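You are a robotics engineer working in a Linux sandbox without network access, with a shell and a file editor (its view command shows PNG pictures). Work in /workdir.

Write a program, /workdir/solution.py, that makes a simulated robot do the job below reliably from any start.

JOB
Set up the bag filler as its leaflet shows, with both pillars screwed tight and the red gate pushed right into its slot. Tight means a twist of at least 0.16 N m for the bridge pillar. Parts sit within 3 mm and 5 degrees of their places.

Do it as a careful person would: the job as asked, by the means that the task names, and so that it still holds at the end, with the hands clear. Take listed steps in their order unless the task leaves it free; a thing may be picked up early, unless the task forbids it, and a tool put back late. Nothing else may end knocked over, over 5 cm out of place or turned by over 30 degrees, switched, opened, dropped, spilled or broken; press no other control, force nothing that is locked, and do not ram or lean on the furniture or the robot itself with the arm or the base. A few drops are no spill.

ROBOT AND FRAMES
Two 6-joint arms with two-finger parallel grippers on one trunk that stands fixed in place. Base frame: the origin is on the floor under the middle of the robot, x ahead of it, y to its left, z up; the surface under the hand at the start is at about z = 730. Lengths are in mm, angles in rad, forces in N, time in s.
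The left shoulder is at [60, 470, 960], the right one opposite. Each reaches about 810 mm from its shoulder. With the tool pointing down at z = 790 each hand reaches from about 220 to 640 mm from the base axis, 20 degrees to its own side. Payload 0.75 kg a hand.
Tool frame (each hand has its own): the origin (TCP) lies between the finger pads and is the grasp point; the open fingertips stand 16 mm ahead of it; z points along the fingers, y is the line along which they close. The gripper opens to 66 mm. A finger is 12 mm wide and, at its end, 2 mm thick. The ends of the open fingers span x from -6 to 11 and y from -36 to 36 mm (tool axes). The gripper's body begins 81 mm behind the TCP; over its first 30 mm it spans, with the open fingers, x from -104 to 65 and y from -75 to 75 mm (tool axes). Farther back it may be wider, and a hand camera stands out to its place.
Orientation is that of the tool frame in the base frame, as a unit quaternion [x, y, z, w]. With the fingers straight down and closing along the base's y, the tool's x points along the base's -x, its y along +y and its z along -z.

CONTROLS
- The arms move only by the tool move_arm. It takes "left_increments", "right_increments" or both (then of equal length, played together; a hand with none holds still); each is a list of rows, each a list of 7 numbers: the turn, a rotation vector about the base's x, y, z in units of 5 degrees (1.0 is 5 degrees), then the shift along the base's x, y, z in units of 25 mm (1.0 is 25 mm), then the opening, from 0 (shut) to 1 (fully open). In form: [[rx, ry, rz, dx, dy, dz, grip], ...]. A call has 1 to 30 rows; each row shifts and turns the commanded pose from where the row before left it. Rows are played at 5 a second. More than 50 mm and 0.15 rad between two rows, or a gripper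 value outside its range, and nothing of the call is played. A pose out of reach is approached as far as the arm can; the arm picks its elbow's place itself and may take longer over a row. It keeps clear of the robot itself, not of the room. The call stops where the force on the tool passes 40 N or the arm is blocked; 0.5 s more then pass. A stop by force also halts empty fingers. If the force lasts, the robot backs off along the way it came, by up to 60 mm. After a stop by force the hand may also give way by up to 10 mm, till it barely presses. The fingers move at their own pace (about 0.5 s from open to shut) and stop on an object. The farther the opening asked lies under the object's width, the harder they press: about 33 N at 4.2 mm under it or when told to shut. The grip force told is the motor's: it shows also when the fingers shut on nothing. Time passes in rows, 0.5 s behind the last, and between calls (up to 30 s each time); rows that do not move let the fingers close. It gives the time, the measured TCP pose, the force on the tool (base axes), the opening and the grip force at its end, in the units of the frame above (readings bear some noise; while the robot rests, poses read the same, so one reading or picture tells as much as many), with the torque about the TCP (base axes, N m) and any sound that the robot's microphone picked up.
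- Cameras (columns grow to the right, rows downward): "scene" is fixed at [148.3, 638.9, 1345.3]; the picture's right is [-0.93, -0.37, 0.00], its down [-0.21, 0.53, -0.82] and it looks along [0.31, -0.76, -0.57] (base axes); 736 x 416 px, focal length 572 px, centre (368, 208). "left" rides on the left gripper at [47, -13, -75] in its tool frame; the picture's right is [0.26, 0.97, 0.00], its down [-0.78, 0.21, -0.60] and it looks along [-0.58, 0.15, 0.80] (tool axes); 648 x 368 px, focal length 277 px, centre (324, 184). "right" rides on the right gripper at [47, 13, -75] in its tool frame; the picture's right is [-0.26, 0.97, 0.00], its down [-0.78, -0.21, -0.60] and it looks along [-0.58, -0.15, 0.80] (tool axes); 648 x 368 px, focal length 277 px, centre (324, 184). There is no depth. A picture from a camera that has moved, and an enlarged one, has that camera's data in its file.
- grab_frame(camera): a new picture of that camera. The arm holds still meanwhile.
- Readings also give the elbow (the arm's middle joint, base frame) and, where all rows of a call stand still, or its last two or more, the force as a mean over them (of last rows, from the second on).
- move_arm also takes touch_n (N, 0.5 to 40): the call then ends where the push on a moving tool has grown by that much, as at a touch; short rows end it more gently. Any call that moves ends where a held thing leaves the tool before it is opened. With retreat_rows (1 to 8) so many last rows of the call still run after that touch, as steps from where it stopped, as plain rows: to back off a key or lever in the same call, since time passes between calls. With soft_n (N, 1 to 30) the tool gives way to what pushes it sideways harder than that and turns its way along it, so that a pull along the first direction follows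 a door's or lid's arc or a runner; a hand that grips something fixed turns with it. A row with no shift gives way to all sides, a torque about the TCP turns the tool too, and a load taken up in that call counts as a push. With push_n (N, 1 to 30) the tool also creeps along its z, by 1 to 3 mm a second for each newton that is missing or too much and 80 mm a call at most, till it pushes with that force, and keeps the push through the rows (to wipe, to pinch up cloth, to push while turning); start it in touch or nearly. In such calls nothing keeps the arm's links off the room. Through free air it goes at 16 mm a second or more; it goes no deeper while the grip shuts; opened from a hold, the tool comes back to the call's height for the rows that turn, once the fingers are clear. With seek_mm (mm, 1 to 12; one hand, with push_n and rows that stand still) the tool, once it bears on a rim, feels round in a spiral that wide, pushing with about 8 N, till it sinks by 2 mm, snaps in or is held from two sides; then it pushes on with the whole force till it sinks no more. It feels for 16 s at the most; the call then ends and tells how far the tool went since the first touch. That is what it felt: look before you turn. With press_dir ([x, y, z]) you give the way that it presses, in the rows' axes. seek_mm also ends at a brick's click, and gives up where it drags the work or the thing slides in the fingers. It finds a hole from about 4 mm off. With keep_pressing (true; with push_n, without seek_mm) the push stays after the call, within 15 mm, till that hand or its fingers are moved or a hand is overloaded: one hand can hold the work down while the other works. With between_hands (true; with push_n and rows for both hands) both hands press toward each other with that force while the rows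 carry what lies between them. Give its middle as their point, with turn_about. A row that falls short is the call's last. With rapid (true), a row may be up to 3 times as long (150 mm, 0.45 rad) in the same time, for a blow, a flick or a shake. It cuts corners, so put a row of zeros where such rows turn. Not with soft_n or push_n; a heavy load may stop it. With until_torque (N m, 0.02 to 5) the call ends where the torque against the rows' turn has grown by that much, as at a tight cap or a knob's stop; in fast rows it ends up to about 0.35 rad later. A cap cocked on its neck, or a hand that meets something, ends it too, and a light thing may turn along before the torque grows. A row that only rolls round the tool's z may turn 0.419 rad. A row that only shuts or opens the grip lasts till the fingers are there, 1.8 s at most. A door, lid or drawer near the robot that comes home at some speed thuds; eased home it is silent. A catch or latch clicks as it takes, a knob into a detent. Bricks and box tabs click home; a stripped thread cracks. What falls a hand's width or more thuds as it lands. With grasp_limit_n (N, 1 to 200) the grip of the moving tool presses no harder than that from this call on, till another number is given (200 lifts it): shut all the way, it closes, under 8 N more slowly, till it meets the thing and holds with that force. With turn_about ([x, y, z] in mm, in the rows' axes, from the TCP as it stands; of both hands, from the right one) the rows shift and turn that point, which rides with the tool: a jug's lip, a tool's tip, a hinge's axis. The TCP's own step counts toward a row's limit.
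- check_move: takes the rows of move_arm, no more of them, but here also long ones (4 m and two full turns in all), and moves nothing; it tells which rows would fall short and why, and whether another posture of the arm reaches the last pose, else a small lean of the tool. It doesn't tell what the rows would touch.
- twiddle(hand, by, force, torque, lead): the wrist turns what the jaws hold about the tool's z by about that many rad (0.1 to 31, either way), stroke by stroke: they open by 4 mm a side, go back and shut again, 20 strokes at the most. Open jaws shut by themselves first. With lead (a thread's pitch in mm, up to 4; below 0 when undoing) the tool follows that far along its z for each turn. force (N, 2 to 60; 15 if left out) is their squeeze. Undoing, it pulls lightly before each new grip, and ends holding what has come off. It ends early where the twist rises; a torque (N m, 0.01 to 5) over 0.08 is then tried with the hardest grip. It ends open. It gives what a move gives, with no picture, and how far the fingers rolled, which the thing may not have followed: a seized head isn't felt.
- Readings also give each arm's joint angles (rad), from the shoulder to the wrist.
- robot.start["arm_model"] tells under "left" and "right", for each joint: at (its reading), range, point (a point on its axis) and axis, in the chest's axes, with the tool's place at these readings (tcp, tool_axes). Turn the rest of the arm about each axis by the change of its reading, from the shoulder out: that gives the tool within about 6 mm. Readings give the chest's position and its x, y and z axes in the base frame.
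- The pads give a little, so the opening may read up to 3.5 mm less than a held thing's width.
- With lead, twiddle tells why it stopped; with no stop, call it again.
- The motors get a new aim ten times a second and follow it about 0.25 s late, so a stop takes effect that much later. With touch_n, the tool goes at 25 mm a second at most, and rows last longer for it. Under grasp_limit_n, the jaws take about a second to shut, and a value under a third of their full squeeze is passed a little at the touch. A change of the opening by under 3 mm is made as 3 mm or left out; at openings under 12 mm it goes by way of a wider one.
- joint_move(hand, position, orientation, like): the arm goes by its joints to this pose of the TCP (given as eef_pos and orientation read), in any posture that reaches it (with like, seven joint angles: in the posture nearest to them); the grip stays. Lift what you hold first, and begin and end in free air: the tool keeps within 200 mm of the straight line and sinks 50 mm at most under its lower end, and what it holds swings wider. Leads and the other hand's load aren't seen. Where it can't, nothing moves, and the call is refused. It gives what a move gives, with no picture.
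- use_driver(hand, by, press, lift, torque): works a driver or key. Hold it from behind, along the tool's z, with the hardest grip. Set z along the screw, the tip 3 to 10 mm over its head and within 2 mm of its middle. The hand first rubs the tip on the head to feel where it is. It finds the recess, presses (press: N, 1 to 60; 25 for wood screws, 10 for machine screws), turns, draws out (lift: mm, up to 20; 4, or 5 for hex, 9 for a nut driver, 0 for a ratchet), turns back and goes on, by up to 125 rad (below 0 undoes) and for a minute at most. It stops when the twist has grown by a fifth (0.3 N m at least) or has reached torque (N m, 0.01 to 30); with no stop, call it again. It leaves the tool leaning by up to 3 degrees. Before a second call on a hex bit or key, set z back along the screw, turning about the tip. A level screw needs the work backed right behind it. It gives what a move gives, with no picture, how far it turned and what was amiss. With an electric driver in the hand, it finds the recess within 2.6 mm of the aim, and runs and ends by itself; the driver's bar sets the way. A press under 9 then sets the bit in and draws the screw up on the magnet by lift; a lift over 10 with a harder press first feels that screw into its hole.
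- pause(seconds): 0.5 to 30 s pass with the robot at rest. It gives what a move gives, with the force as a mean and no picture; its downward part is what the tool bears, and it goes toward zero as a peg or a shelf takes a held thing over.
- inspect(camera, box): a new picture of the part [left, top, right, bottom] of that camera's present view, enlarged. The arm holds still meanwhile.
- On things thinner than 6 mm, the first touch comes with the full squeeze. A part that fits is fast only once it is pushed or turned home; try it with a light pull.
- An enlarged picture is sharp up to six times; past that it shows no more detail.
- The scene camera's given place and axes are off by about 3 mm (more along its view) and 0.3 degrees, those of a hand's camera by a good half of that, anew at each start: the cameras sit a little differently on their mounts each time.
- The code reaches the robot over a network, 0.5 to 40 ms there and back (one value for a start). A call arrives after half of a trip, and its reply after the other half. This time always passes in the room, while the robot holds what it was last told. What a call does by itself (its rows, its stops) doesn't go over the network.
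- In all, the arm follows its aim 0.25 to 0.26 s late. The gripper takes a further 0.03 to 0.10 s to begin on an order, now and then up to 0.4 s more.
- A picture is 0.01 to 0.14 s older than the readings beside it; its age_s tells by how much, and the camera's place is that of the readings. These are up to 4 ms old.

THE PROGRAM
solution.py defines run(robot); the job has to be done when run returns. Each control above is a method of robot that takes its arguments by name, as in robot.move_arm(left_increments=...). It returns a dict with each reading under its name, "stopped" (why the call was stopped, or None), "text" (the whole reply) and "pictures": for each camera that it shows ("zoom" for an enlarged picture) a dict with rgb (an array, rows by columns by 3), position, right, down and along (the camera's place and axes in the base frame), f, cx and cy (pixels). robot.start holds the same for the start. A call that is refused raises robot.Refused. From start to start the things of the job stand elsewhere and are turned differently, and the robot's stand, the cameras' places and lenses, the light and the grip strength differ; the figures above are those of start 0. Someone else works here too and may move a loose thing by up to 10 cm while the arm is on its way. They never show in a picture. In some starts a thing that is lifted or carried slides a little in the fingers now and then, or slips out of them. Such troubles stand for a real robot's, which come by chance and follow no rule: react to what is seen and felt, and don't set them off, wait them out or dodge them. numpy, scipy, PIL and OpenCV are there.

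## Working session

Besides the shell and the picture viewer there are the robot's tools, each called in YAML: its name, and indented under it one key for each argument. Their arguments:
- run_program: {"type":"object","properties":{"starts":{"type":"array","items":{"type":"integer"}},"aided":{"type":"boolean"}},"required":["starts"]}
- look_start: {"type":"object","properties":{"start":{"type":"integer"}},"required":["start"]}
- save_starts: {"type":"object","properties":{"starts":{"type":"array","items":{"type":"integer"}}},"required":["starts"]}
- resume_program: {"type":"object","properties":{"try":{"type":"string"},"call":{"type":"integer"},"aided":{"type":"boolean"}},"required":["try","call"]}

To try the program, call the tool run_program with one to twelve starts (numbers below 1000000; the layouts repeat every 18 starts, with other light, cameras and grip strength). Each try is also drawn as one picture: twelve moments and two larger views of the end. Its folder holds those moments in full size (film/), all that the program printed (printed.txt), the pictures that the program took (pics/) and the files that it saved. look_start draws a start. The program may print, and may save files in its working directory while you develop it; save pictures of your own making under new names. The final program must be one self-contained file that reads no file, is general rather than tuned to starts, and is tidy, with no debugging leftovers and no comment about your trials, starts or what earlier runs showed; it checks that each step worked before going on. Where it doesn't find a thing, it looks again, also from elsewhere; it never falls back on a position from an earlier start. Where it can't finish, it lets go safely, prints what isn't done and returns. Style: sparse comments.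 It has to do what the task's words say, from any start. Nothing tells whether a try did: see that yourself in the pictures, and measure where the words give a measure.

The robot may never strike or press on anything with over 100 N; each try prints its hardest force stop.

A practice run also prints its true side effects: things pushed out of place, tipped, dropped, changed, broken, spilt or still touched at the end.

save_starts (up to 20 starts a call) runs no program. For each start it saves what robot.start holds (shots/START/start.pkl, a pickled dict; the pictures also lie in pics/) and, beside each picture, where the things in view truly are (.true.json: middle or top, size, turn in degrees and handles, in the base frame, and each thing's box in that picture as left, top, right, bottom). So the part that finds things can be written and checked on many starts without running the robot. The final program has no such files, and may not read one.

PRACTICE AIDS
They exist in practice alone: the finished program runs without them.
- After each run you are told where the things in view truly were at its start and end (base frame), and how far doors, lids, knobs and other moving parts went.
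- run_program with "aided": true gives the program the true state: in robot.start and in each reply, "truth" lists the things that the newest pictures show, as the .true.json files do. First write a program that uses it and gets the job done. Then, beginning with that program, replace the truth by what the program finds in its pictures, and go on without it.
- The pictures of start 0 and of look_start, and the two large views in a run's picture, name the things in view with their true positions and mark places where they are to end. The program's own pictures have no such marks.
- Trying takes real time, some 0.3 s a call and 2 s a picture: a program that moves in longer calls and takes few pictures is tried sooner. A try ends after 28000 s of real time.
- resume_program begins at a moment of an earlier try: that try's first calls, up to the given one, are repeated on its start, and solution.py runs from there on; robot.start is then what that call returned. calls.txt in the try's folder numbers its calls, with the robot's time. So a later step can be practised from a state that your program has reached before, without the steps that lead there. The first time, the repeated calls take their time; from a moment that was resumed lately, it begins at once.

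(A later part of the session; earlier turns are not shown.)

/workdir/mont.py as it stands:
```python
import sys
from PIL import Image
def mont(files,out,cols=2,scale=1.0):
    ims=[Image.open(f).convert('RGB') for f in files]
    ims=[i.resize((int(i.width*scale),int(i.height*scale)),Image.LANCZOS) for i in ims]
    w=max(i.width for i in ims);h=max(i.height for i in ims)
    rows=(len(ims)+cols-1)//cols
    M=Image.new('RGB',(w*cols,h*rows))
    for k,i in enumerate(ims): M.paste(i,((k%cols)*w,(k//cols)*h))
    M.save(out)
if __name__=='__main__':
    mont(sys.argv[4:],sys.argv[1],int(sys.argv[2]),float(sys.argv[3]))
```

```bash
cd /workdir; cat > dev.py <<'E'
import numpy as np, pickle
from scipy.spatial.transform import Rotation as Ro
np.set_printoptions(precision=2,suppress=True,linewidth=200)
class Log:
    def __init__(s,robot):
        s.r=robot; s.start=robot.start; s.Refused=robot.Refused; s.f=open('log.pkl','wb'); s.n=0
        s.put('start',{},robot.start)
    def put(s,name,k,r):
        pickle.dump((name,k,r),s.f); s.f.flush()
    def __getattr__(s,name):
        def f(**k):
            s.n+=1
            r=getattr(s.r,name)(**k); s.put(name,k,r); return r
        return f
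def load(p):
    out=[]
    with open(p,'rb') as f:
        while True:
            try: out.append(pickle.load(f))
            except EOFError: return out
D=Ro.from_quat([0,1,0,0])
class Simple:
    def __init__(s,robot):
        s.r=robot; st=robot.start
        s.cmd={h:[np.array(st[h+'_eef_pos']),Ro.from_quat(st[h+'_orientation'])] for h in('left','right')}
    def mv(s,h,p,R=None,g=1,n=None,quiet=True,**k):
        cmd=s.cmd
        p=np.array(p,float); R=cmd[h][1] if R is None else R
        d=p-cmd[h][0]; w=(R*cmd[h][1].inv()).as_rotvec()
        n=n or int(max(1,np.ceil(np.linalg.norm(d)/25),np.ceil(np.linalg.norm(w)/0.12)))
        r=s.r.move_arm(**{h+'_increments':[list(w/n/np.radians(5))+list(d/n/25)+[g]]*n},**k)
        cmd[h]=[p,R]
        if not quiet or r['stopped']: print(h,p,'t',r['t'],'err',np.array(r[h+'_eef_pos'])-p,np.degrees((Ro.from_quat(r[h+'_orientation'])*R.inv()).as_rotvec()),'F',r[h+'_force'],r[h+'_moment'],r['stopped'])
        return r
E
cat > solution.py <<'E'
import sys; sys.path.insert(0,'/workdir')
from dev import *
def run(robot):
    robot=Log(robot); S=Simple(robot); mv=S.mv
    rng=np.random.default_rng(0)
    for h,sg in (('left',1),('right',-1)):
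        o='right' if sg>0 else 'left'
        mv(o,[330,-sg*420,1000],D)
        for c in ([480,sg*150,900],[480,0,900],[420,-sg*70,900],[350,sg*180,880]):
            p=np.array(c,float); mv(h,p,D); R=D
            for i in range(30):
                sc=rng.choice([1,2,4,8])
                p=c+0.7*(p-c)+rng.normal(size=3)*sc
                R=Ro.from_rotvec(rng.normal(size=3)*0.002*sc)*D
                mv(h,p,R)
E
```

```text
(no output)
```

run_program:
  starts: [0,3]

```text
start 0: the program ran to its end; ended at 199 s after 250 calls; force stops 0; side effects: none; picture: runs/004_start0/film.png
truly, at the start (base frame, mm): catch cup middle [342.0, 103.0, 758.0], turned 18.0 degrees; hopper bridge middle [320.0, -50.0, 760.0], turned -90.0 degrees; slide gate middle [356.0, 178.0, 763.0], turned -90.0 degrees; button hopper middle [490.0, -240.0, 782.0], turned -90.0 degrees; hopper cover middle [329.0, -230.0, 754.0], turned -117.0 degrees; bridge pillar middle [500.0, 165.0, 788.0], turned -90.0 degrees; bridge pillar middle [500.0, 105.0, 788.0], turned -90.0 degrees; filler base middle [460.0, -50.0, 753.0], turned -90.0 degrees; filler board middle [400.0, -50.0, 744.0], turned -90.0 degrees; bag filler leaflet middle [686.0, -122.0, 863.0], turned -89.0 degrees
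truly, at the end (base frame, mm): catch cup middle [342.0, 103.0, 758.0], turned 18.0 degrees; hopper bridge middle [320.0, -50.0, 760.0], turned -90.0 degrees; slide gate middle [356.0, 178.0, 763.0], turned -90.0 degrees; button hopper middle [490.0, -240.0, 782.0], turned -90.0 degrees; hopper cover middle [329.0, -230.0, 754.0], turned -117.0 degrees; bridge pillar middle [500.0, 165.0, 788.0], turned -90.0 degrees; bridge pillar middle [500.0, 105.0, 788.0], turned -90.0 degrees; filler board middle [400.0, -50.0, 744.0], turned -90.0 degrees; filler base middle [460.0, -50.0, 753.0], turned -90.0 degrees; bag filler leaflet middle [686.0, -122.0, 863.0], turned -89.0 degrees

start 3: the program ran to its end; ended at 203 s after 250 calls; force stops 0; side effects: none; picture: runs/004_start3/film.png
truly, at the start (base frame, mm): catch cup middle [370.0, 153.0, 758.0], turned -90.0 degrees; hopper bridge middle [320.0, 0.0, 760.0], turned -90.0 degrees; slide gate middle [356.0, 228.0, 763.0], turned -90.0 degrees; button hopper middle [490.0, -190.0, 782.0], turned -90.0 degrees; hopper cover middle [350.0, -190.0, 754.0], turned -90.0 degrees; bridge pillar middle [500.0, 215.0, 788.0], turned -90.0 degrees; bridge pillar middle [500.0, 155.0, 788.0], turned -90.0 degrees; filler board middle [400.0, 0.0, 744.0], turned -90.0 degrees; filler base middle [460.0, 0.0, 753.0], turned -90.0 degrees; bag filler leaflet middle [696.0, 85.0, 863.0], turned -85.0 degrees
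truly, at the end (base frame, mm): catch cup middle [370.0, 153.0, 758.0], turned -90.0 degrees; hopper bridge middle [320.0, 0.0, 760.0], turned -90.0 degrees; slide gate middle [356.0, 228.0, 763.0], turned -90.0 degrees; button hopper middle [490.0, -190.0, 782.0], turned -90.0 degrees; hopper cover middle [350.0, -190.0, 754.0], turned -90.0 degrees; bridge pillar middle [500.0, 215.0, 788.0], turned -90.0 degrees; filler board middle [400.0, 0.0, 744.0], turned -90.0 degrees; filler base middle [460.0, 0.0, 753.0], turned -90.0 degrees
```

```bash
cd /workdir; cat > kin.py <<'E'
import numpy as np
from scipy.spatial.transform import Rotation as Ro
J6=[0,1,3,4,5,6]
def rot(v): return Ro.from_rotvec(v).as_matrix()
def logr(R): return Ro.from_matrix(R).as_rotvec()
class Kin:
    def __init__(s,m,chest):
        s.at=np.array(m['at'])[J6]; s.pt=np.array(m['point'])[J6]+chest; a=np.array(m['axis'])[J6]; s.ax=a/np.linalg.norm(a,axis=1)[:,None]
        s.tcp=np.array(m['tcp'])+chest; s.R0=Ro.from_matrix(np.array(m['tool_axes']).T).as_matrix(); s.rng=np.array(m['range'])[J6]
    def fk(s,q):
        R=np.eye(3);t=np.zeros(3);A=[];P=[]
        for i in range(6):
            a=R@s.ax[i];p=R@s.pt[i]+t;A.append(a);P.append(p)
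            Q=rot(a*(q[i]-s.at[i])); R=Q@R; t=Q@(t-p)+p
        p=R@s.tcp+t;A=np.array(A);P=np.array(P)
        return p,R@s.R0,np.vstack([np.cross(A,p-P).T,A.T])
    def ik(s,p,R,q):
        q=np.array(q,float)
        for _ in range(30):
            p0,R0,J=s.fk(q); e=np.r_[p-p0,logr(R@R0.T)]
            d=np.linalg.solve(J,e); q+=d*min(1,0.4/(np.abs(d).max()+1e-12))
            if np.abs(d).max()<1e-7:break
        return q
E
cat > t2.py <<'E'
from dev import *; from kin import *
import sys
try:
    import matplotlib; print('mpl')
except Exception as e: print(e)
def series(path,h):
    L=load(path); st=L[0][2]; K=Kin(st['arm_model'][h],np.array([0,0,960.]))
    p=np.array(st[h+'_eef_pos']);R=Ro.from_quat(st[h+'_orientation']).as_matrix(); qc=K.at
    out=[]
    for n,k,r in L[1:]:
        if n!='move_arm' or h+'_increments' not in k: continue
        for row in k[h+'_increments']:
            R=rot(np.array(row[:3])*np.radians(5))@R; p=p+np.array(row[3:6])*25
        q=np.array(r[h+'_joint angles'])[J6]; qc=K.ik(p,R,q)
        pf,Rf,J=K.fk(q); J=J.copy();J[:3]/=1000
        tau=J.T@np.r_[r[h+'_force'],r[h+'_moment']]
        out.append((qc,q,tau,pf-r[h+'_eef_pos']))
    return [np.array(x) for x in zip(*out)]
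if __name__=='__main__':
    qc,q,tau,e=series('runs/004_start0/log.pkl','left')
    print(e.mean(0),e.std(0))
    for i in range(0,64): print(np.round((qc[i]-q[i])*1000).astype(int),np.round((q[i]-q[i-1])*1000).astype(int),tau[i])
E
python3 t2.py
```

```text
No module named 'matplotlib'
[-0.01  0.04  0.01] [0.29 0.26 0.34]
[  0  14 -31  -7   8  -3] [ 764  904 -937  -24   35  766] [ 0.26  1.26  3.56  0.01  2.65 -0.05]
[ -1  -5 -11   2   7   2] [ -9   1   7   2 -10   3] [ 0.05 -0.98 -2.67 -0.07 -1.71 -0.01]
[  3  15 -30  -5  10  -1] [  0   7 -10   1  -2 -31] [0.1  1.56 3.97 0.13 2.86 0.05]
[  2   6 -12  -5   5   3] [12  2 -2  0  0 35] [-0.44 -1.22 -0.73 -0.22  0.11 -0.04]
[  0   3 -24  -6  18  -1] [  0   0  14  -3 -12  -6] [ 0.1  -1.14 -2.95  0.09 -1.87  0.02]
[  2  -5 -17  -4  13  -1] [0 0 0 0 0 0] [-0.28 -0.47 -2.07  0.01 -1.59  0.03]
[ -1   0 -29  -2  10   2] [-8  0 -9  3 15 -1] [-0.03  2.47  3.14 -0.09  1.4  -0.  ]
[  0 -15 -15 -10  15  -4] [  0 -10  14  -3   6  -5] [-0.19 -0.18 -3.9   0.06 -3.4   0.05]
[  2  -9 -25  -8  10   2] [ -9   0  -7  -2  14 -16] [0.37 1.65 1.42 0.26 0.32 0.03]
[  3  20 -37  -3  17   1] [ 11  29 -94   0  50  -2] [0.28 1.69 4.   0.18 2.71 0.03]
[  2   4 -27  -8  15   7] [ 22   4  51 -24 -49  45] [ 0.03 -1.41 -2.93  0.06 -1.81  0.01]
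[  7 -12 -21  -1  10   2] [-59  -2   7  50 -21 -55] [ 0.01 -0.6  -3.8  -0.07 -2.94  0.02]
[  6   4 -42  -8  23   8] [ 16   0 -30 -17  32  10] [-0.16  2.11  2.43 -0.03  1.   -0.05]
[  2  19 -39 -12  16   2] [ -7  26 -51  -7   7 -31] [0.4  1.81 4.12 0.27 2.82 0.01]
[  0  21 -48  -4  26   4] [-13   4 -36  23  61  -4] [0.7  1.88 4.   0.15 2.71 0.01]
[  2 -10 -14 -10   5  11] [ 20   0  33 -21 -28  21] [-0.04 -1.19 -3.62  0.06 -2.64  0.01]
[  1 -21 -10 -11   9  11] [ 41  -5  21 -12  -7  26] [ 0.53 -0.72 -4.3   0.22 -3.73 -0.02]
[  1 -19 -12   1   6   7] [ -5 -32  57  19 -38   7] [ 0.21 -1.13 -4.34  0.01 -3.18 -0.02]
[  3 -10 -20  -9  14   4] [  0  -2   2 -11  -2  18] [ 0.41  0.68 -0.72  0.28 -1.13  0.06]
[  0  -8 -28  -8  15  -1] [-12   0   2  -2   9 -26] [ 0.3   1.58  0.51  0.19 -0.48  0.04]
[  1  -9 -12  -4  -2   5] [ 0  0 -2  0 -2  3] [-0.15 -0.   -1.28 -0.17 -1.   -0.01]
[ -1  -8 -18  -1   8   6] [ 0  0  4  0 -7  2] [ 0.3  -0.51 -3.57  0.03 -2.77 -0.05]
[  5  19 -40  -3  25   8] [  3  13 -62   0  31   8] [-0.42  1.81  4.3  -0.26  2.92 -0.03]
[  5  14 -14  -8   8   4] [  2   8  28  -1 -56  20] [-0.18 -2.45 -1.9  -0.05 -0.42 -0.01]
[  0   6 -14  -2  12  -2] [  0   0   7   1   7 -20] [ 0.1  -0.35 -0.31 -0.02 -0.25  0.02]
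[  3   3 -17  -7   7   6] [ 0  2 13  2 -3 -3] [-0.16 -1.51 -2.59 -0.14 -1.45  0.01]
[  1 -15 -19  -7  12   4] [ -2   0  24   0 -12   2] [-0.31 -1.04 -4.47 -0.06 -3.31 -0.02]
[ -1  -1 -37  -4  20  -4] [ -5  -2 -23   0  29  -4] [0.42 1.95 2.28 0.2  0.94 0.03]
[  0 -16 -15  -4   8   2] [  0 -10  35   0 -26  -7] [-0.11 -0.55 -4.12 -0.01 -3.23  0.06]
[  0  -1 -31  -3  14   9] [  0  -4 -22  18  35   0] [-0.22  2.02  2.34 -0.2   0.94 -0.03]
[  5  -8 -19  -8  11   5] [  5   0   5 -16 -19  11] [ 0.    0.01 -3.27  0.09 -2.74 -0.02]
[59 15  0 -3 -9 64] [ 128  391 -777   -4  363  124] [-0.14  0.84  1.71  0.03  2.15  0.  ]
[ 60  -6   0  -3 -13  61] [10 16 14 -6 -5  8] [-0.18 -0.78 -1.74 -0.   -2.18 -0.02]
[  63  388 -800    3  396   63] [   0 -147  271    8 -131  -12] [ 0.05 -2.16 -4.3  -0.07 -3.95 -0.02]
[ 58   5   0  -1 -15  63] [  -8   79 -205    4  122    5] [-0.19  2.09  3.01 -0.15  2.95  0.04]
[ 52  12   0  10 -13  58] [ -2  54 -99   3  49   0] [0.57 0.6  1.29 0.11 1.68 0.05]
[62 -8  0 -2 -8 59] [ -2 -52 162 -12 -79   2] [-0.51 -1.49 -3.55 -0.08 -3.96 -0.01]
[ 58 -13   0   7 -10  56] [  4 -28  70   0 -63  12] [-0.29 -1.78 -4.4  -0.18 -4.59 -0.02]
[ 58 -12   0   2 -13  61] [ 12 -11  31   7 -41  11] [ 0.12 -2.2  -4.88 -0.09 -4.78 -0.02]
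[58 10  0  2 -8 57] [  0  -3 -29 -24  52 -14] [-0.47  1.91  3.22 -0.05  2.93  0.02]
[ 55  17   0   9 -12  54] [  0  10 -42  15  12   0] [ 0.06  1.7   3.55 -0.05  3.65  0.01]
[ 58 -11   0   0  -9  62] [-16   7  52  -8 -47  24] [-0.05 -1.36 -4.14  0.08 -4.48  0.  ]
[ 60  14   0   7 -11  53] [  2  23 -96   8  61 -29] [-0.14  2.04  3.57 -0.09  3.62  0.01]
[ 59  12   0   0 -13  58] [   7   68 -132   -1   75    1] [ 0.3   1.49  2.    0.19  2.11 -0.03]
[59 -5  0  4 -7 64] [  0 -51 127  -2 -82   4] [-0.1  -1.4  -3.63 -0.03 -4.22 -0.01]
[ 58 -13   0   1  -8  60] [  7 -22  61 -23 -61   5] [ 0.14 -1.5  -4.1   0.09 -4.52 -0.04]
[ 54 -18   0  10  -6  57] [10 -9  4 14 16 18] [-0.19  0.51 -1.71 -0.18 -2.78 -0.01]
[ 52  11   0   6 -12  52] [  -5   59 -173    9  120  -14] [-0.41  1.28  2.11 -0.18  2.38  0.02]
[57 -8  0  5 -8 54] [-23  -8  49  21 -47 -16] [ 0.05 -1.03 -2.79 -0.02 -3.5   0.06]
[59 15  0 -5 -9 59] [   9   47 -136  -14   89    0] [ 0.41 -0.51  0.37  0.2   1.13 -0.03]
[  57  395 -800    1  399   58] [   0 -177  378    3 -202   -9] [ 0.5  -1.7  -4.26  0.11 -4.1  -0.01]
[  62  412 -800   -3  395   73] [-19  -3  -8  14   0   5] [ 0.11  2.67  4.33 -0.06  3.6  -0.02]
[63 16  0 -7 -2 59] [  5  37 -75 -10  41  -8] [-0.01  2.17  4.14  0.08  3.92  0.02]
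[62 15  0 -5 -4 56] [  0  43 -89   0  48   0] [-0.27  2.37  3.69 -0.04  3.52 -0.04]
[61 15  0 -9 -5 66] [ 11  25 -51  -2  33   7] [-0.34  1.9   3.02 -0.04  3.09 -0.03]
[61 -2  0 -8 -6 64] [  0   7  21   0 -11   1] [-0.55 -1.21 -2.72 -0.07 -3.07 -0.  ]
[ 62  13   0  -7 -10  58] [  1  -6 -26   0  16  11] [ 0.18 -0.14  0.19  0.14  0.43 -0.01]
[59  9  0 -8 -2 53] [  0   2  12   0 -12   0] [ 0.46 -1.71 -2.23  0.26 -2.01 -0.02]
[60 -8  0  1 -8 61] [  0 -57 160   9 -86   0] [ 0.6  -1.9  -4.42  0.13 -4.38 -0.01]
[ 63 -11   0  -9  -7  58] [ 0 -4  6 -6 -2  2] [ 0.05  2.23  1.52  0.08  0.39 -0.  ]
[59 -2  0 -8 -9 53] [  0  -2 -11  -1   6   0] [-0.41  2.6   2.31 -0.07  1.17 -0.03]
[  59  384 -800   -7  396   57] [ 13 -10  60  -7 -56  12] [-0.27 -1.53 -4.69 -0.04 -4.7  -0.  ]
[79 10  0  3 -4 78] [ 106  138 -334   -4  188  101] [ 0.33  1.01  1.55  0.05  1.82 -0.02]
[81 14  0  0 -1 82] [ 5  5 -5 -1  0 28] [-0.6   0.91  1.54 -0.16  1.87 -0.03]
```

```bash
cd /workdir; cat > solution.py <<'E'
import sys; sys.path.insert(0,'/workdir')
from dev import *
def ori(az,tilt,roll=0):
    return Ro.from_euler('z',az,degrees=True)*Ro.from_euler('y',-tilt,degrees=True)*D*Ro.from_euler('z',roll,degrees=True)
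def run(robot):
    robot=Log(robot); S=Simple(robot); mv=S.mv
    def shot(h,p,R,g=1):
        mv(h,p,R,g=g,quiet=False); robot.grab_frame(camera=h)
    mv('right',[330,-400,1000],D)
    shot('left',[400,60,950],ori(0,0))
    shot('left',[420,40,880],ori(-30,10))
    shot('left',[460,60,830],ori(-45,20))
    shot('left',[460,60,900],ori(-45,20))
    shot('left',[460,180,890],ori(-30,10))
    shot('left',[480,215,880],ori(-30,0))
    shot('left',[350,228,830],ori(0,0))
    shot('left',[340,228,810],ori(-90,20))
    shot('left',[370,153,830],ori(0,0))
    shot('left',[310,0,840],ori(0,0))
    shot('left',[280,0,800],ori(0,35))
    shot('left',[280,0,880],ori(0,35))
    shot('left',[320,40,820],ori(-90,20))
    mv('left',[320,100,950],D)
    mv('left',[330,400,1000],D)
    shot('right',[400,-60,950],ori(0,0))
    shot('right',[420,-40,880],ori(30,10))
    shot('right',[460,-60,830],ori(45,20))
    shot('right',[460,-60,900],ori(45,20))
    shot('right',[470,-190,880],ori(0,0))
    shot('right',[430,-260,830],ori(45,30))
    shot('right',[350,-190,830],ori(0,0))
    shot('right',[300,-240,790],ori(45,35))
    mv('right',[300,-240,900],D)
    mv('right',[350,-120,980],ori(90,90)); mv('left',[350,60,980],ori(-90,50))
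    mv('right',[350,-120,1000],ori(90,50))
    robot.grab_frame(camera='scene')
E
```

```text
(no output)
```

run_program:
  starts: [3]
  aided: true

```text
start 3: the program ran to its end; ended at 64 s after 50 calls; force stops 0; side effects: none; picture: runs/005_start3/film.png
truly, at the start (base frame, mm): catch cup middle [370.0, 153.0, 758.0], turned -90.0 degrees; hopper bridge middle [320.0, 0.0, 760.0], turned -90.0 degrees; slide gate middle [356.0, 228.0, 763.0], turned -90.0 degrees; button hopper middle [490.0, -190.0, 782.0], turned -90.0 degrees; hopper cover middle [350.0, -190.0, 754.0], turned -90.0 degrees; bridge pillar middle [500.0, 215.0, 788.0], turned -90.0 degrees; bridge pillar middle [500.0, 155.0, 788.0], turned -90.0 degrees; filler board middle [400.0, 0.0, 744.0], turned -90.0 degrees; filler base middle [460.0, 0.0, 753.0], turned -90.0 degrees; bag filler leaflet middle [696.0, 85.0, 863.0], turned -85.0 degrees
truly, at the end (base frame, mm): catch cup middle [370.0, 153.0, 758.0], turned -90.0 degrees; hopper bridge middle [320.0, 0.0, 760.0], turned -90.0 degrees; slide gate middle [356.0, 228.0, 763.0], turned -90.0 degrees; button hopper middle [490.0, -190.0, 782.0], turned -90.0 degrees; hopper cover middle [350.0, -190.0, 754.0], turned -90.0 degrees; bridge pillar middle [500.0, 215.0, 788.0], turned -90.0 degrees; bridge pillar middle [500.0, 155.0, 788.0], turned -90.0 degrees; filler board middle [400.0, 0.0, 744.0], turned -90.0 degrees; filler base middle [460.0, 0.0, 753.0], turned -90.0 degrees; bag filler leaflet middle [696.0, 85.0, 863.0], turned -85.0 degrees
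left [400.  60. 950.] t 5.9 err [-1.   1.6 -2.2] [0.23 0.   0.  ] F [-7.5, 9.1, -2.6] [-0.08, -0.14, -0.02] None
left [420.  40. 880.] t 7.4 err [0.8 1.6 0.6] [-0.54  0.06  0.29] F [0.5, -0.6, 3.8] [0.12, 0.19, 0.02] None
left [460.  60. 830.] t 8.7 err [-1.3  1.7 -2.2] [-0.11  0.23  0.06] F [1.5, -2.2, 1.1] [0.18, 0.13, -0.01] None
left [460.  60. 900.] t 9.8 err [ -2.9   2.9 -21.8] [ 1.06  1.49 -0.08] F [1.5, -1.8, -4.9] [-0.06, -0.2, 0.0] None
left [460. 180. 890.] t 11.4 err [ -1.   -0.6 -12.1] [ 0.33  0.88 -0.37] F [8.7, -6.4, -3.0] [-0.11, -0.17, 0.0] None
left [480. 215. 880.] t 12.3 err [-2.7  0.6 -2. ] [-0.47  0.01  0.2 ] F [-9.0, 4.3, 0.2] [-0.05, -0.19, 0.0] None
left [350. 228. 830.] t 14.1 err [-3.7  1.6 -4.5] [ 0.57  0.8  -0.11] F [6.1, -5.2, -3.3] [0.08, 0.16, 0.02] None
left [340. 228. 810.] t 17.4 err [-0.4 -0.8  4.2] [-0.52  0.48 -0.08] F [0.9, -0.5, 1.7] [0.0, -0.18, 0.03] None
left [370. 153. 830.] t 20.8 err [-3.3  2.9 -0.2] [ 0.   -0.23 -0.11] F [-5.3, 6.4, 1.1] [-0.13, -0.08, 0.03] None
left [310.   0. 840.] t 22.7 err [-3.9  3.8 -1.6] [ 0.34 -0.23 -0.34] F [-5.0, 9.6, 0.8] [-0.22, -0.05, 0.01] None
left [280.   0. 800.] t 24.4 err [-1.  -0.6  0.6] [-0.11 -0.02 -0.03] F [0.6, -0.5, 2.5] [-0.13, 0.07, 0.0] None
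left [280.   0. 880.] t 25.8 err [  0.    4.5 -17.4] [ 1.92 -0.17  0.  ] F [0.5, -0.1, -5.1] [-0.17, -0.03, -0.17] None
left [320.  40. 820.] t 29.1 err [-2.6  2.7 -1.8] [ 0.13  0.92 -0.41] F [-4.6, 5.9, 1.5] [-0.1, -0.17, 0.03] None
right [400. -60. 950.] t 39.1 err [-0.7 -1.3  1.5] [ 0.34  0.23 -0.11] F [-8.0, -9.1, -2.2] [0.16, -0.03, 0.01] None
right [420. -40. 880.] t 40.7 err [ 0.6 -1.8  3.8] [ 0.4   0.61 -0.39] F [1.0, 0.7, 2.5] [-0.1, 0.16, -0.04] None
right [460. -60. 830.] t 41.8 err [-3.4 -4.1 -3.8] [-0.13  1.37  0.12] F [4.6, 3.7, 0.3] [-0.19, 0.16, 0.04] None
right [460. -60. 900.] t 43.0 err [ -4.4  -3.5 -17.2] [-0.7   2.39  0.19] F [2.1, 1.8, -4.4] [0.17, -0.06, -0.05] None
right [ 470. -190.  880.] t 45.1 err [-2.1 -0.5 -5.2] [0.11 0.34 0.34] F [7.2, 5.3, -2.2] [0.13, -0.22, 0.04] None
right [ 430. -260.  830.] t 47.3 err [-4.7  0.3 -1.9] [0.04 1.88 0.77] F [7.3, 3.3, -5.0] [-0.02, 0.18, 0.14] None
right [ 350. -190.  830.] t 49.4 err [-2.4 -3.9  5.5] [ 0.46 -0.34  0.34] F [-4.6, -5.0, 0.0] [0.13, -0.13, 0.03] None
right [ 300. -240.  790.] t 51.7 err [ 7.8  8.4 11.3] [-3.09  8.6  -8.67] F [6.0, 4.8, -3.7] [-0.18, 0.09, -0.12] None
```

```bash
cd /workdir; ls runs/005*/pics | grep png | tr '\n' ' '; python3 mont.py tmp/a.png 3 1 $(ls runs/005*/pics/*_left.png | tail -n +2 | head -12)
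```

```text
000_left.png 000_right.png 000_scene.png 004_left.png 006_left.png 008_left.png 010_left.png 013_left.png 015_left.png 017_left.png 020_left.png 022_left.png 025_left.png 027_left.png 029_left.png 032_left.png 037_right.png 040_right.png 042_right.png 044_right.png 046_right.png 049_right.png 051_right.png 053_right.png 060_scene.png 
```

View /workdir/tmp/a.png

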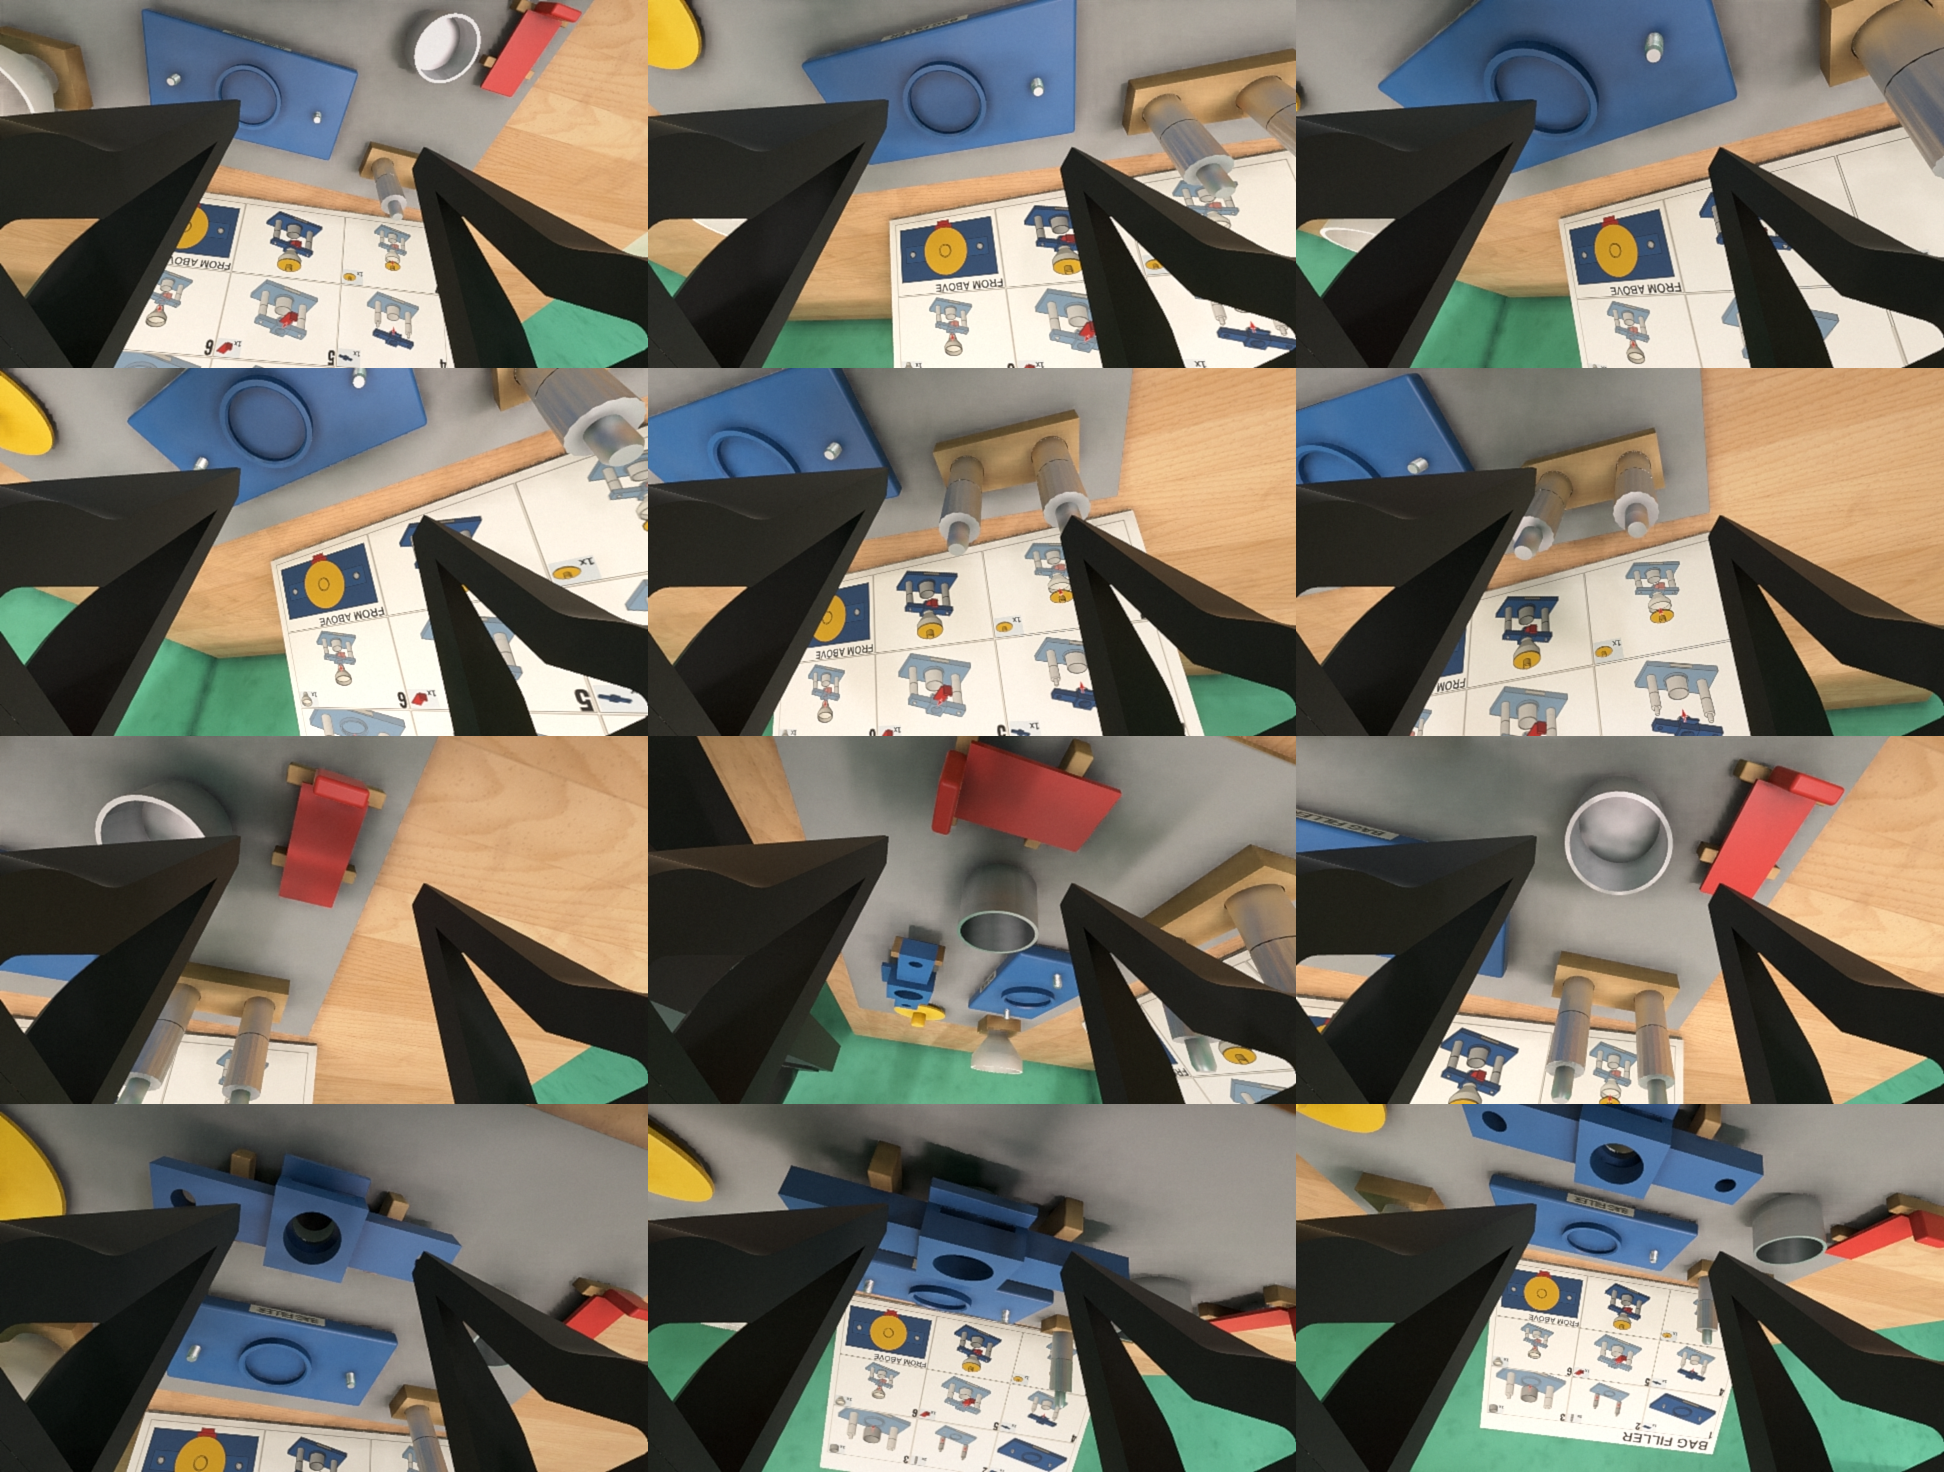

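```bash
cd /workdir; cat >> dev.py <<'E'
def ori(az,tilt,roll=0):
    return Ro.from_euler('z',az,degrees=True)*Ro.from_euler('y',-tilt,degrees=True)*D*Ro.from_euler('z',roll,degrees=True)
def projp(pic,P):
    d=np.atleast_2d(P)-np.array(pic['position']); z=d@np.array(pic['along'])
    return np.c_[pic['cx']+pic['f']*(d@np.array(pic['right']))/z,pic['cy']+pic['f']*(d@np.array(pic['down']))/z]
def rayp(pic,u,v):
    return np.array(pic['along'])+np.array(pic['right'])*(u-pic['cx'])/pic['f']+np.array(pic['down'])*(v-pic['cy'])/pic['f']
def atz(pic,u,v,z):
    d=rayp(pic,u,v);o=np.array(pic['position']); return o+d*(z-o[2])/d[2]
E
cat > solution.py <<'E'
import sys; sys.path.insert(0,'/workdir')
from dev import *
def run(robot):
    robot=Log(robot); S=Simple(robot); mv=S.mv
    mv('right',[330,-480,1050],D); mv('left',[330,560,1050],D)
    pic=robot.grab_frame(camera='scene')['pictures']['scene']
    tr=robot.grab_frame(camera='scene')['truth']
    things=tr['things'] if isinstance(tr,dict) else tr
    for t in things:
        if 'leaflet' in t['name'] or 'board' in t['name']: continue
        u,v=projp(pic,t['centre'])[0]
        w=62 
        robot.inspect(camera='scene',box=[int(u-w),int(v-w*0.565),int(u+w),int(v+w*0.565)])
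        print(robot.n,t['name'])
    for h in('left','right'):
      for g in (1,0.75,0.5,0.36,0.15,0):
        r=mv(h,S.cmd[h][0],g=g,n=5); print(r[h+'_grip_width']); robot.grab_frame(camera=h)
E
```

```text
(no output)
```

run_program:
  starts: [3,17,7]
  aided: true

```text
start 3: the program ran to its end; ended at 28 s after 34 calls; force stops 0; side effects: none; picture: runs/006_start3/film.png
truly, at the start (base frame, mm): catch cup middle [370.0, 153.0, 758.0], turned -90.0 degrees; hopper bridge middle [320.0, 0.0, 760.0], turned -90.0 degrees; slide gate middle [356.0, 228.0, 763.0], turned -90.0 degrees; button hopper middle [490.0, -190.0, 782.0], turned -90.0 degrees; hopper cover middle [350.0, -190.0, 754.0], turned -90.0 degrees; bridge pillar middle [500.0, 215.0, 788.0], turned -90.0 degrees; bridge pillar middle [500.0, 155.0, 788.0], turned -90.0 degrees; filler board middle [400.0, 0.0, 744.0], turned -90.0 degrees; filler base middle [460.0, 0.0, 753.0], turned -90.0 degrees; bag filler leaflet middle [696.0, 85.0, 863.0], turned -85.0 degrees
truly, at the end (base frame, mm): catch cup middle [370.0, 153.0, 758.0], turned -90.0 degrees; hopper bridge middle [320.0, 0.0, 760.0], turned -90.0 degrees; slide gate middle [356.0, 228.0, 763.0], turned -90.0 degrees; button hopper middle [490.0, -190.0, 782.0], turned -90.0 degrees; hopper cover middle [350.0, -190.0, 754.0], turned -90.0 degrees; bridge pillar middle [500.0, 215.0, 788.0], turned -90.0 degrees; bridge pillar middle [500.0, 155.0, 788.0], turned -90.0 degrees
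5 catch cup
6 hopper bridge
7 slide gate
8 button hopper
9 hopper cover
10 bridge pillar
66.0
49.9
32.9
23.9
9.9
0.0
66.0
49.9
32.9
23.9
9.9
0.0

start 17: the program ran to its end; ended at 28 s after 35 calls; force stops 0; side effects: none; picture: runs/006_start17/film.png
truly, at the start (base frame, mm): catch cup middle [370.0, 53.0, 758.0], turned -90.0 degrees; hopper bridge middle [320.0, -100.0, 760.0], turned -90.0 degrees; slide gate middle [356.0, 128.0, 763.0], turned -90.0 degrees; button hopper middle [490.0, -290.0, 782.0], turned -90.0 degrees; hopper cover middle [322.0, -298.0, 754.0], turned 116.0 degrees; bridge pillar middle [500.0, 115.0, 788.0], turned -90.0 degrees; bridge pillar middle [500.0, 55.0, 788.0], turned -90.0 degrees; filler board middle [400.0, -100.0, 744.0], turned -90.0 degrees; filler base middle [460.0, -100.0, 753.0], turned -90.0 degrees; bag filler leaflet middle [711.0, -185.0, 863.0], turned -99.0 degrees
truly, at the end (base frame, mm): catch cup middle [370.0, 53.0, 758.0], turned -90.0 degrees; hopper bridge middle [320.0, -100.0, 760.0], turned -90.0 degrees; slide gate middle [356.0, 128.0, 763.0], turned -90.0 degrees; button hopper middle [490.0, -290.0, 782.0], turned -90.0 degrees; hopper cover middle [322.0, -298.0, 754.0], turned 116.0 degrees; bridge pillar middle [500.0, 115.0, 788.0], turned -90.0 degrees; bridge pillar middle [500.0, 55.0, 788.0], turned -90.0 degrees
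5 catch cup
6 hopper bridge
7 slide gate
8 button hopper
9 hopper cover
10 bridge pillar
11 bridge pillar
66.1
49.9
33.1
24.1
9.9
0.0
66.1
49.9
33.1
24.1
9.9
0.0

start 7: the program ran to its end; ended at 27 s after 35 calls; force stops 0; side effects: none; picture: runs/006_start7/film.png
truly, at the start (base frame, mm): catch cup middle [422.0, -5.0, 758.0], turned -90.0 degrees; hopper bridge middle [320.0, -150.0, 760.0], turned -90.0 degrees; slide gate middle [356.0, 78.0, 763.0], turned -90.0 degrees; button hopper middle [490.0, -340.0, 782.0], turned -90.0 degrees; hopper cover middle [337.0, -355.0, 754.0], turned -49.0 degrees; bridge pillar middle [500.0, 65.0, 788.0], turned -90.0 degrees; bridge pillar middle [500.0, 5.0, 788.0], turned -90.0 degrees; filler base middle [460.0, -150.0, 753.0], turned -90.0 degrees; filler board middle [400.0, -150.0, 744.0], turned -90.0 degrees; bag filler leaflet middle [700.0, -56.0, 863.0], turned -96.0 degrees
truly, at the end (base frame, mm): catch cup middle [422.0, -5.0, 758.0], turned -90.0 degrees; hopper bridge middle [320.0, -150.0, 760.0], turned -90.0 degrees; slide gate middle [356.0, 78.0, 763.0], turned -90.0 degrees; button hopper middle [490.0, -340.0, 782.0], turned -90.0 degrees; hopper cover middle [337.0, -355.0, 754.0], turned -49.0 degrees; bridge pillar middle [500.0, 65.0, 788.0], turned -90.0 degrees; bridge pillar middle [500.0, 5.0, 788.0], turned -90.0 degrees
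5 catch cup
6 hopper bridge
7 slide gate
8 button hopper
9 hopper cover
10 bridge pillar
11 bridge pillar
65.9
50.0
33.1
23.9
10.1
0.0
65.9
50.0
33.1
23.9
10.1
0.0
```

```bash
cd /workdir; python3 mont.py tmp/a.png 2 1.25 $(ls runs/006_start3/pics/*zoom.png)
```

```text
(no output)
```

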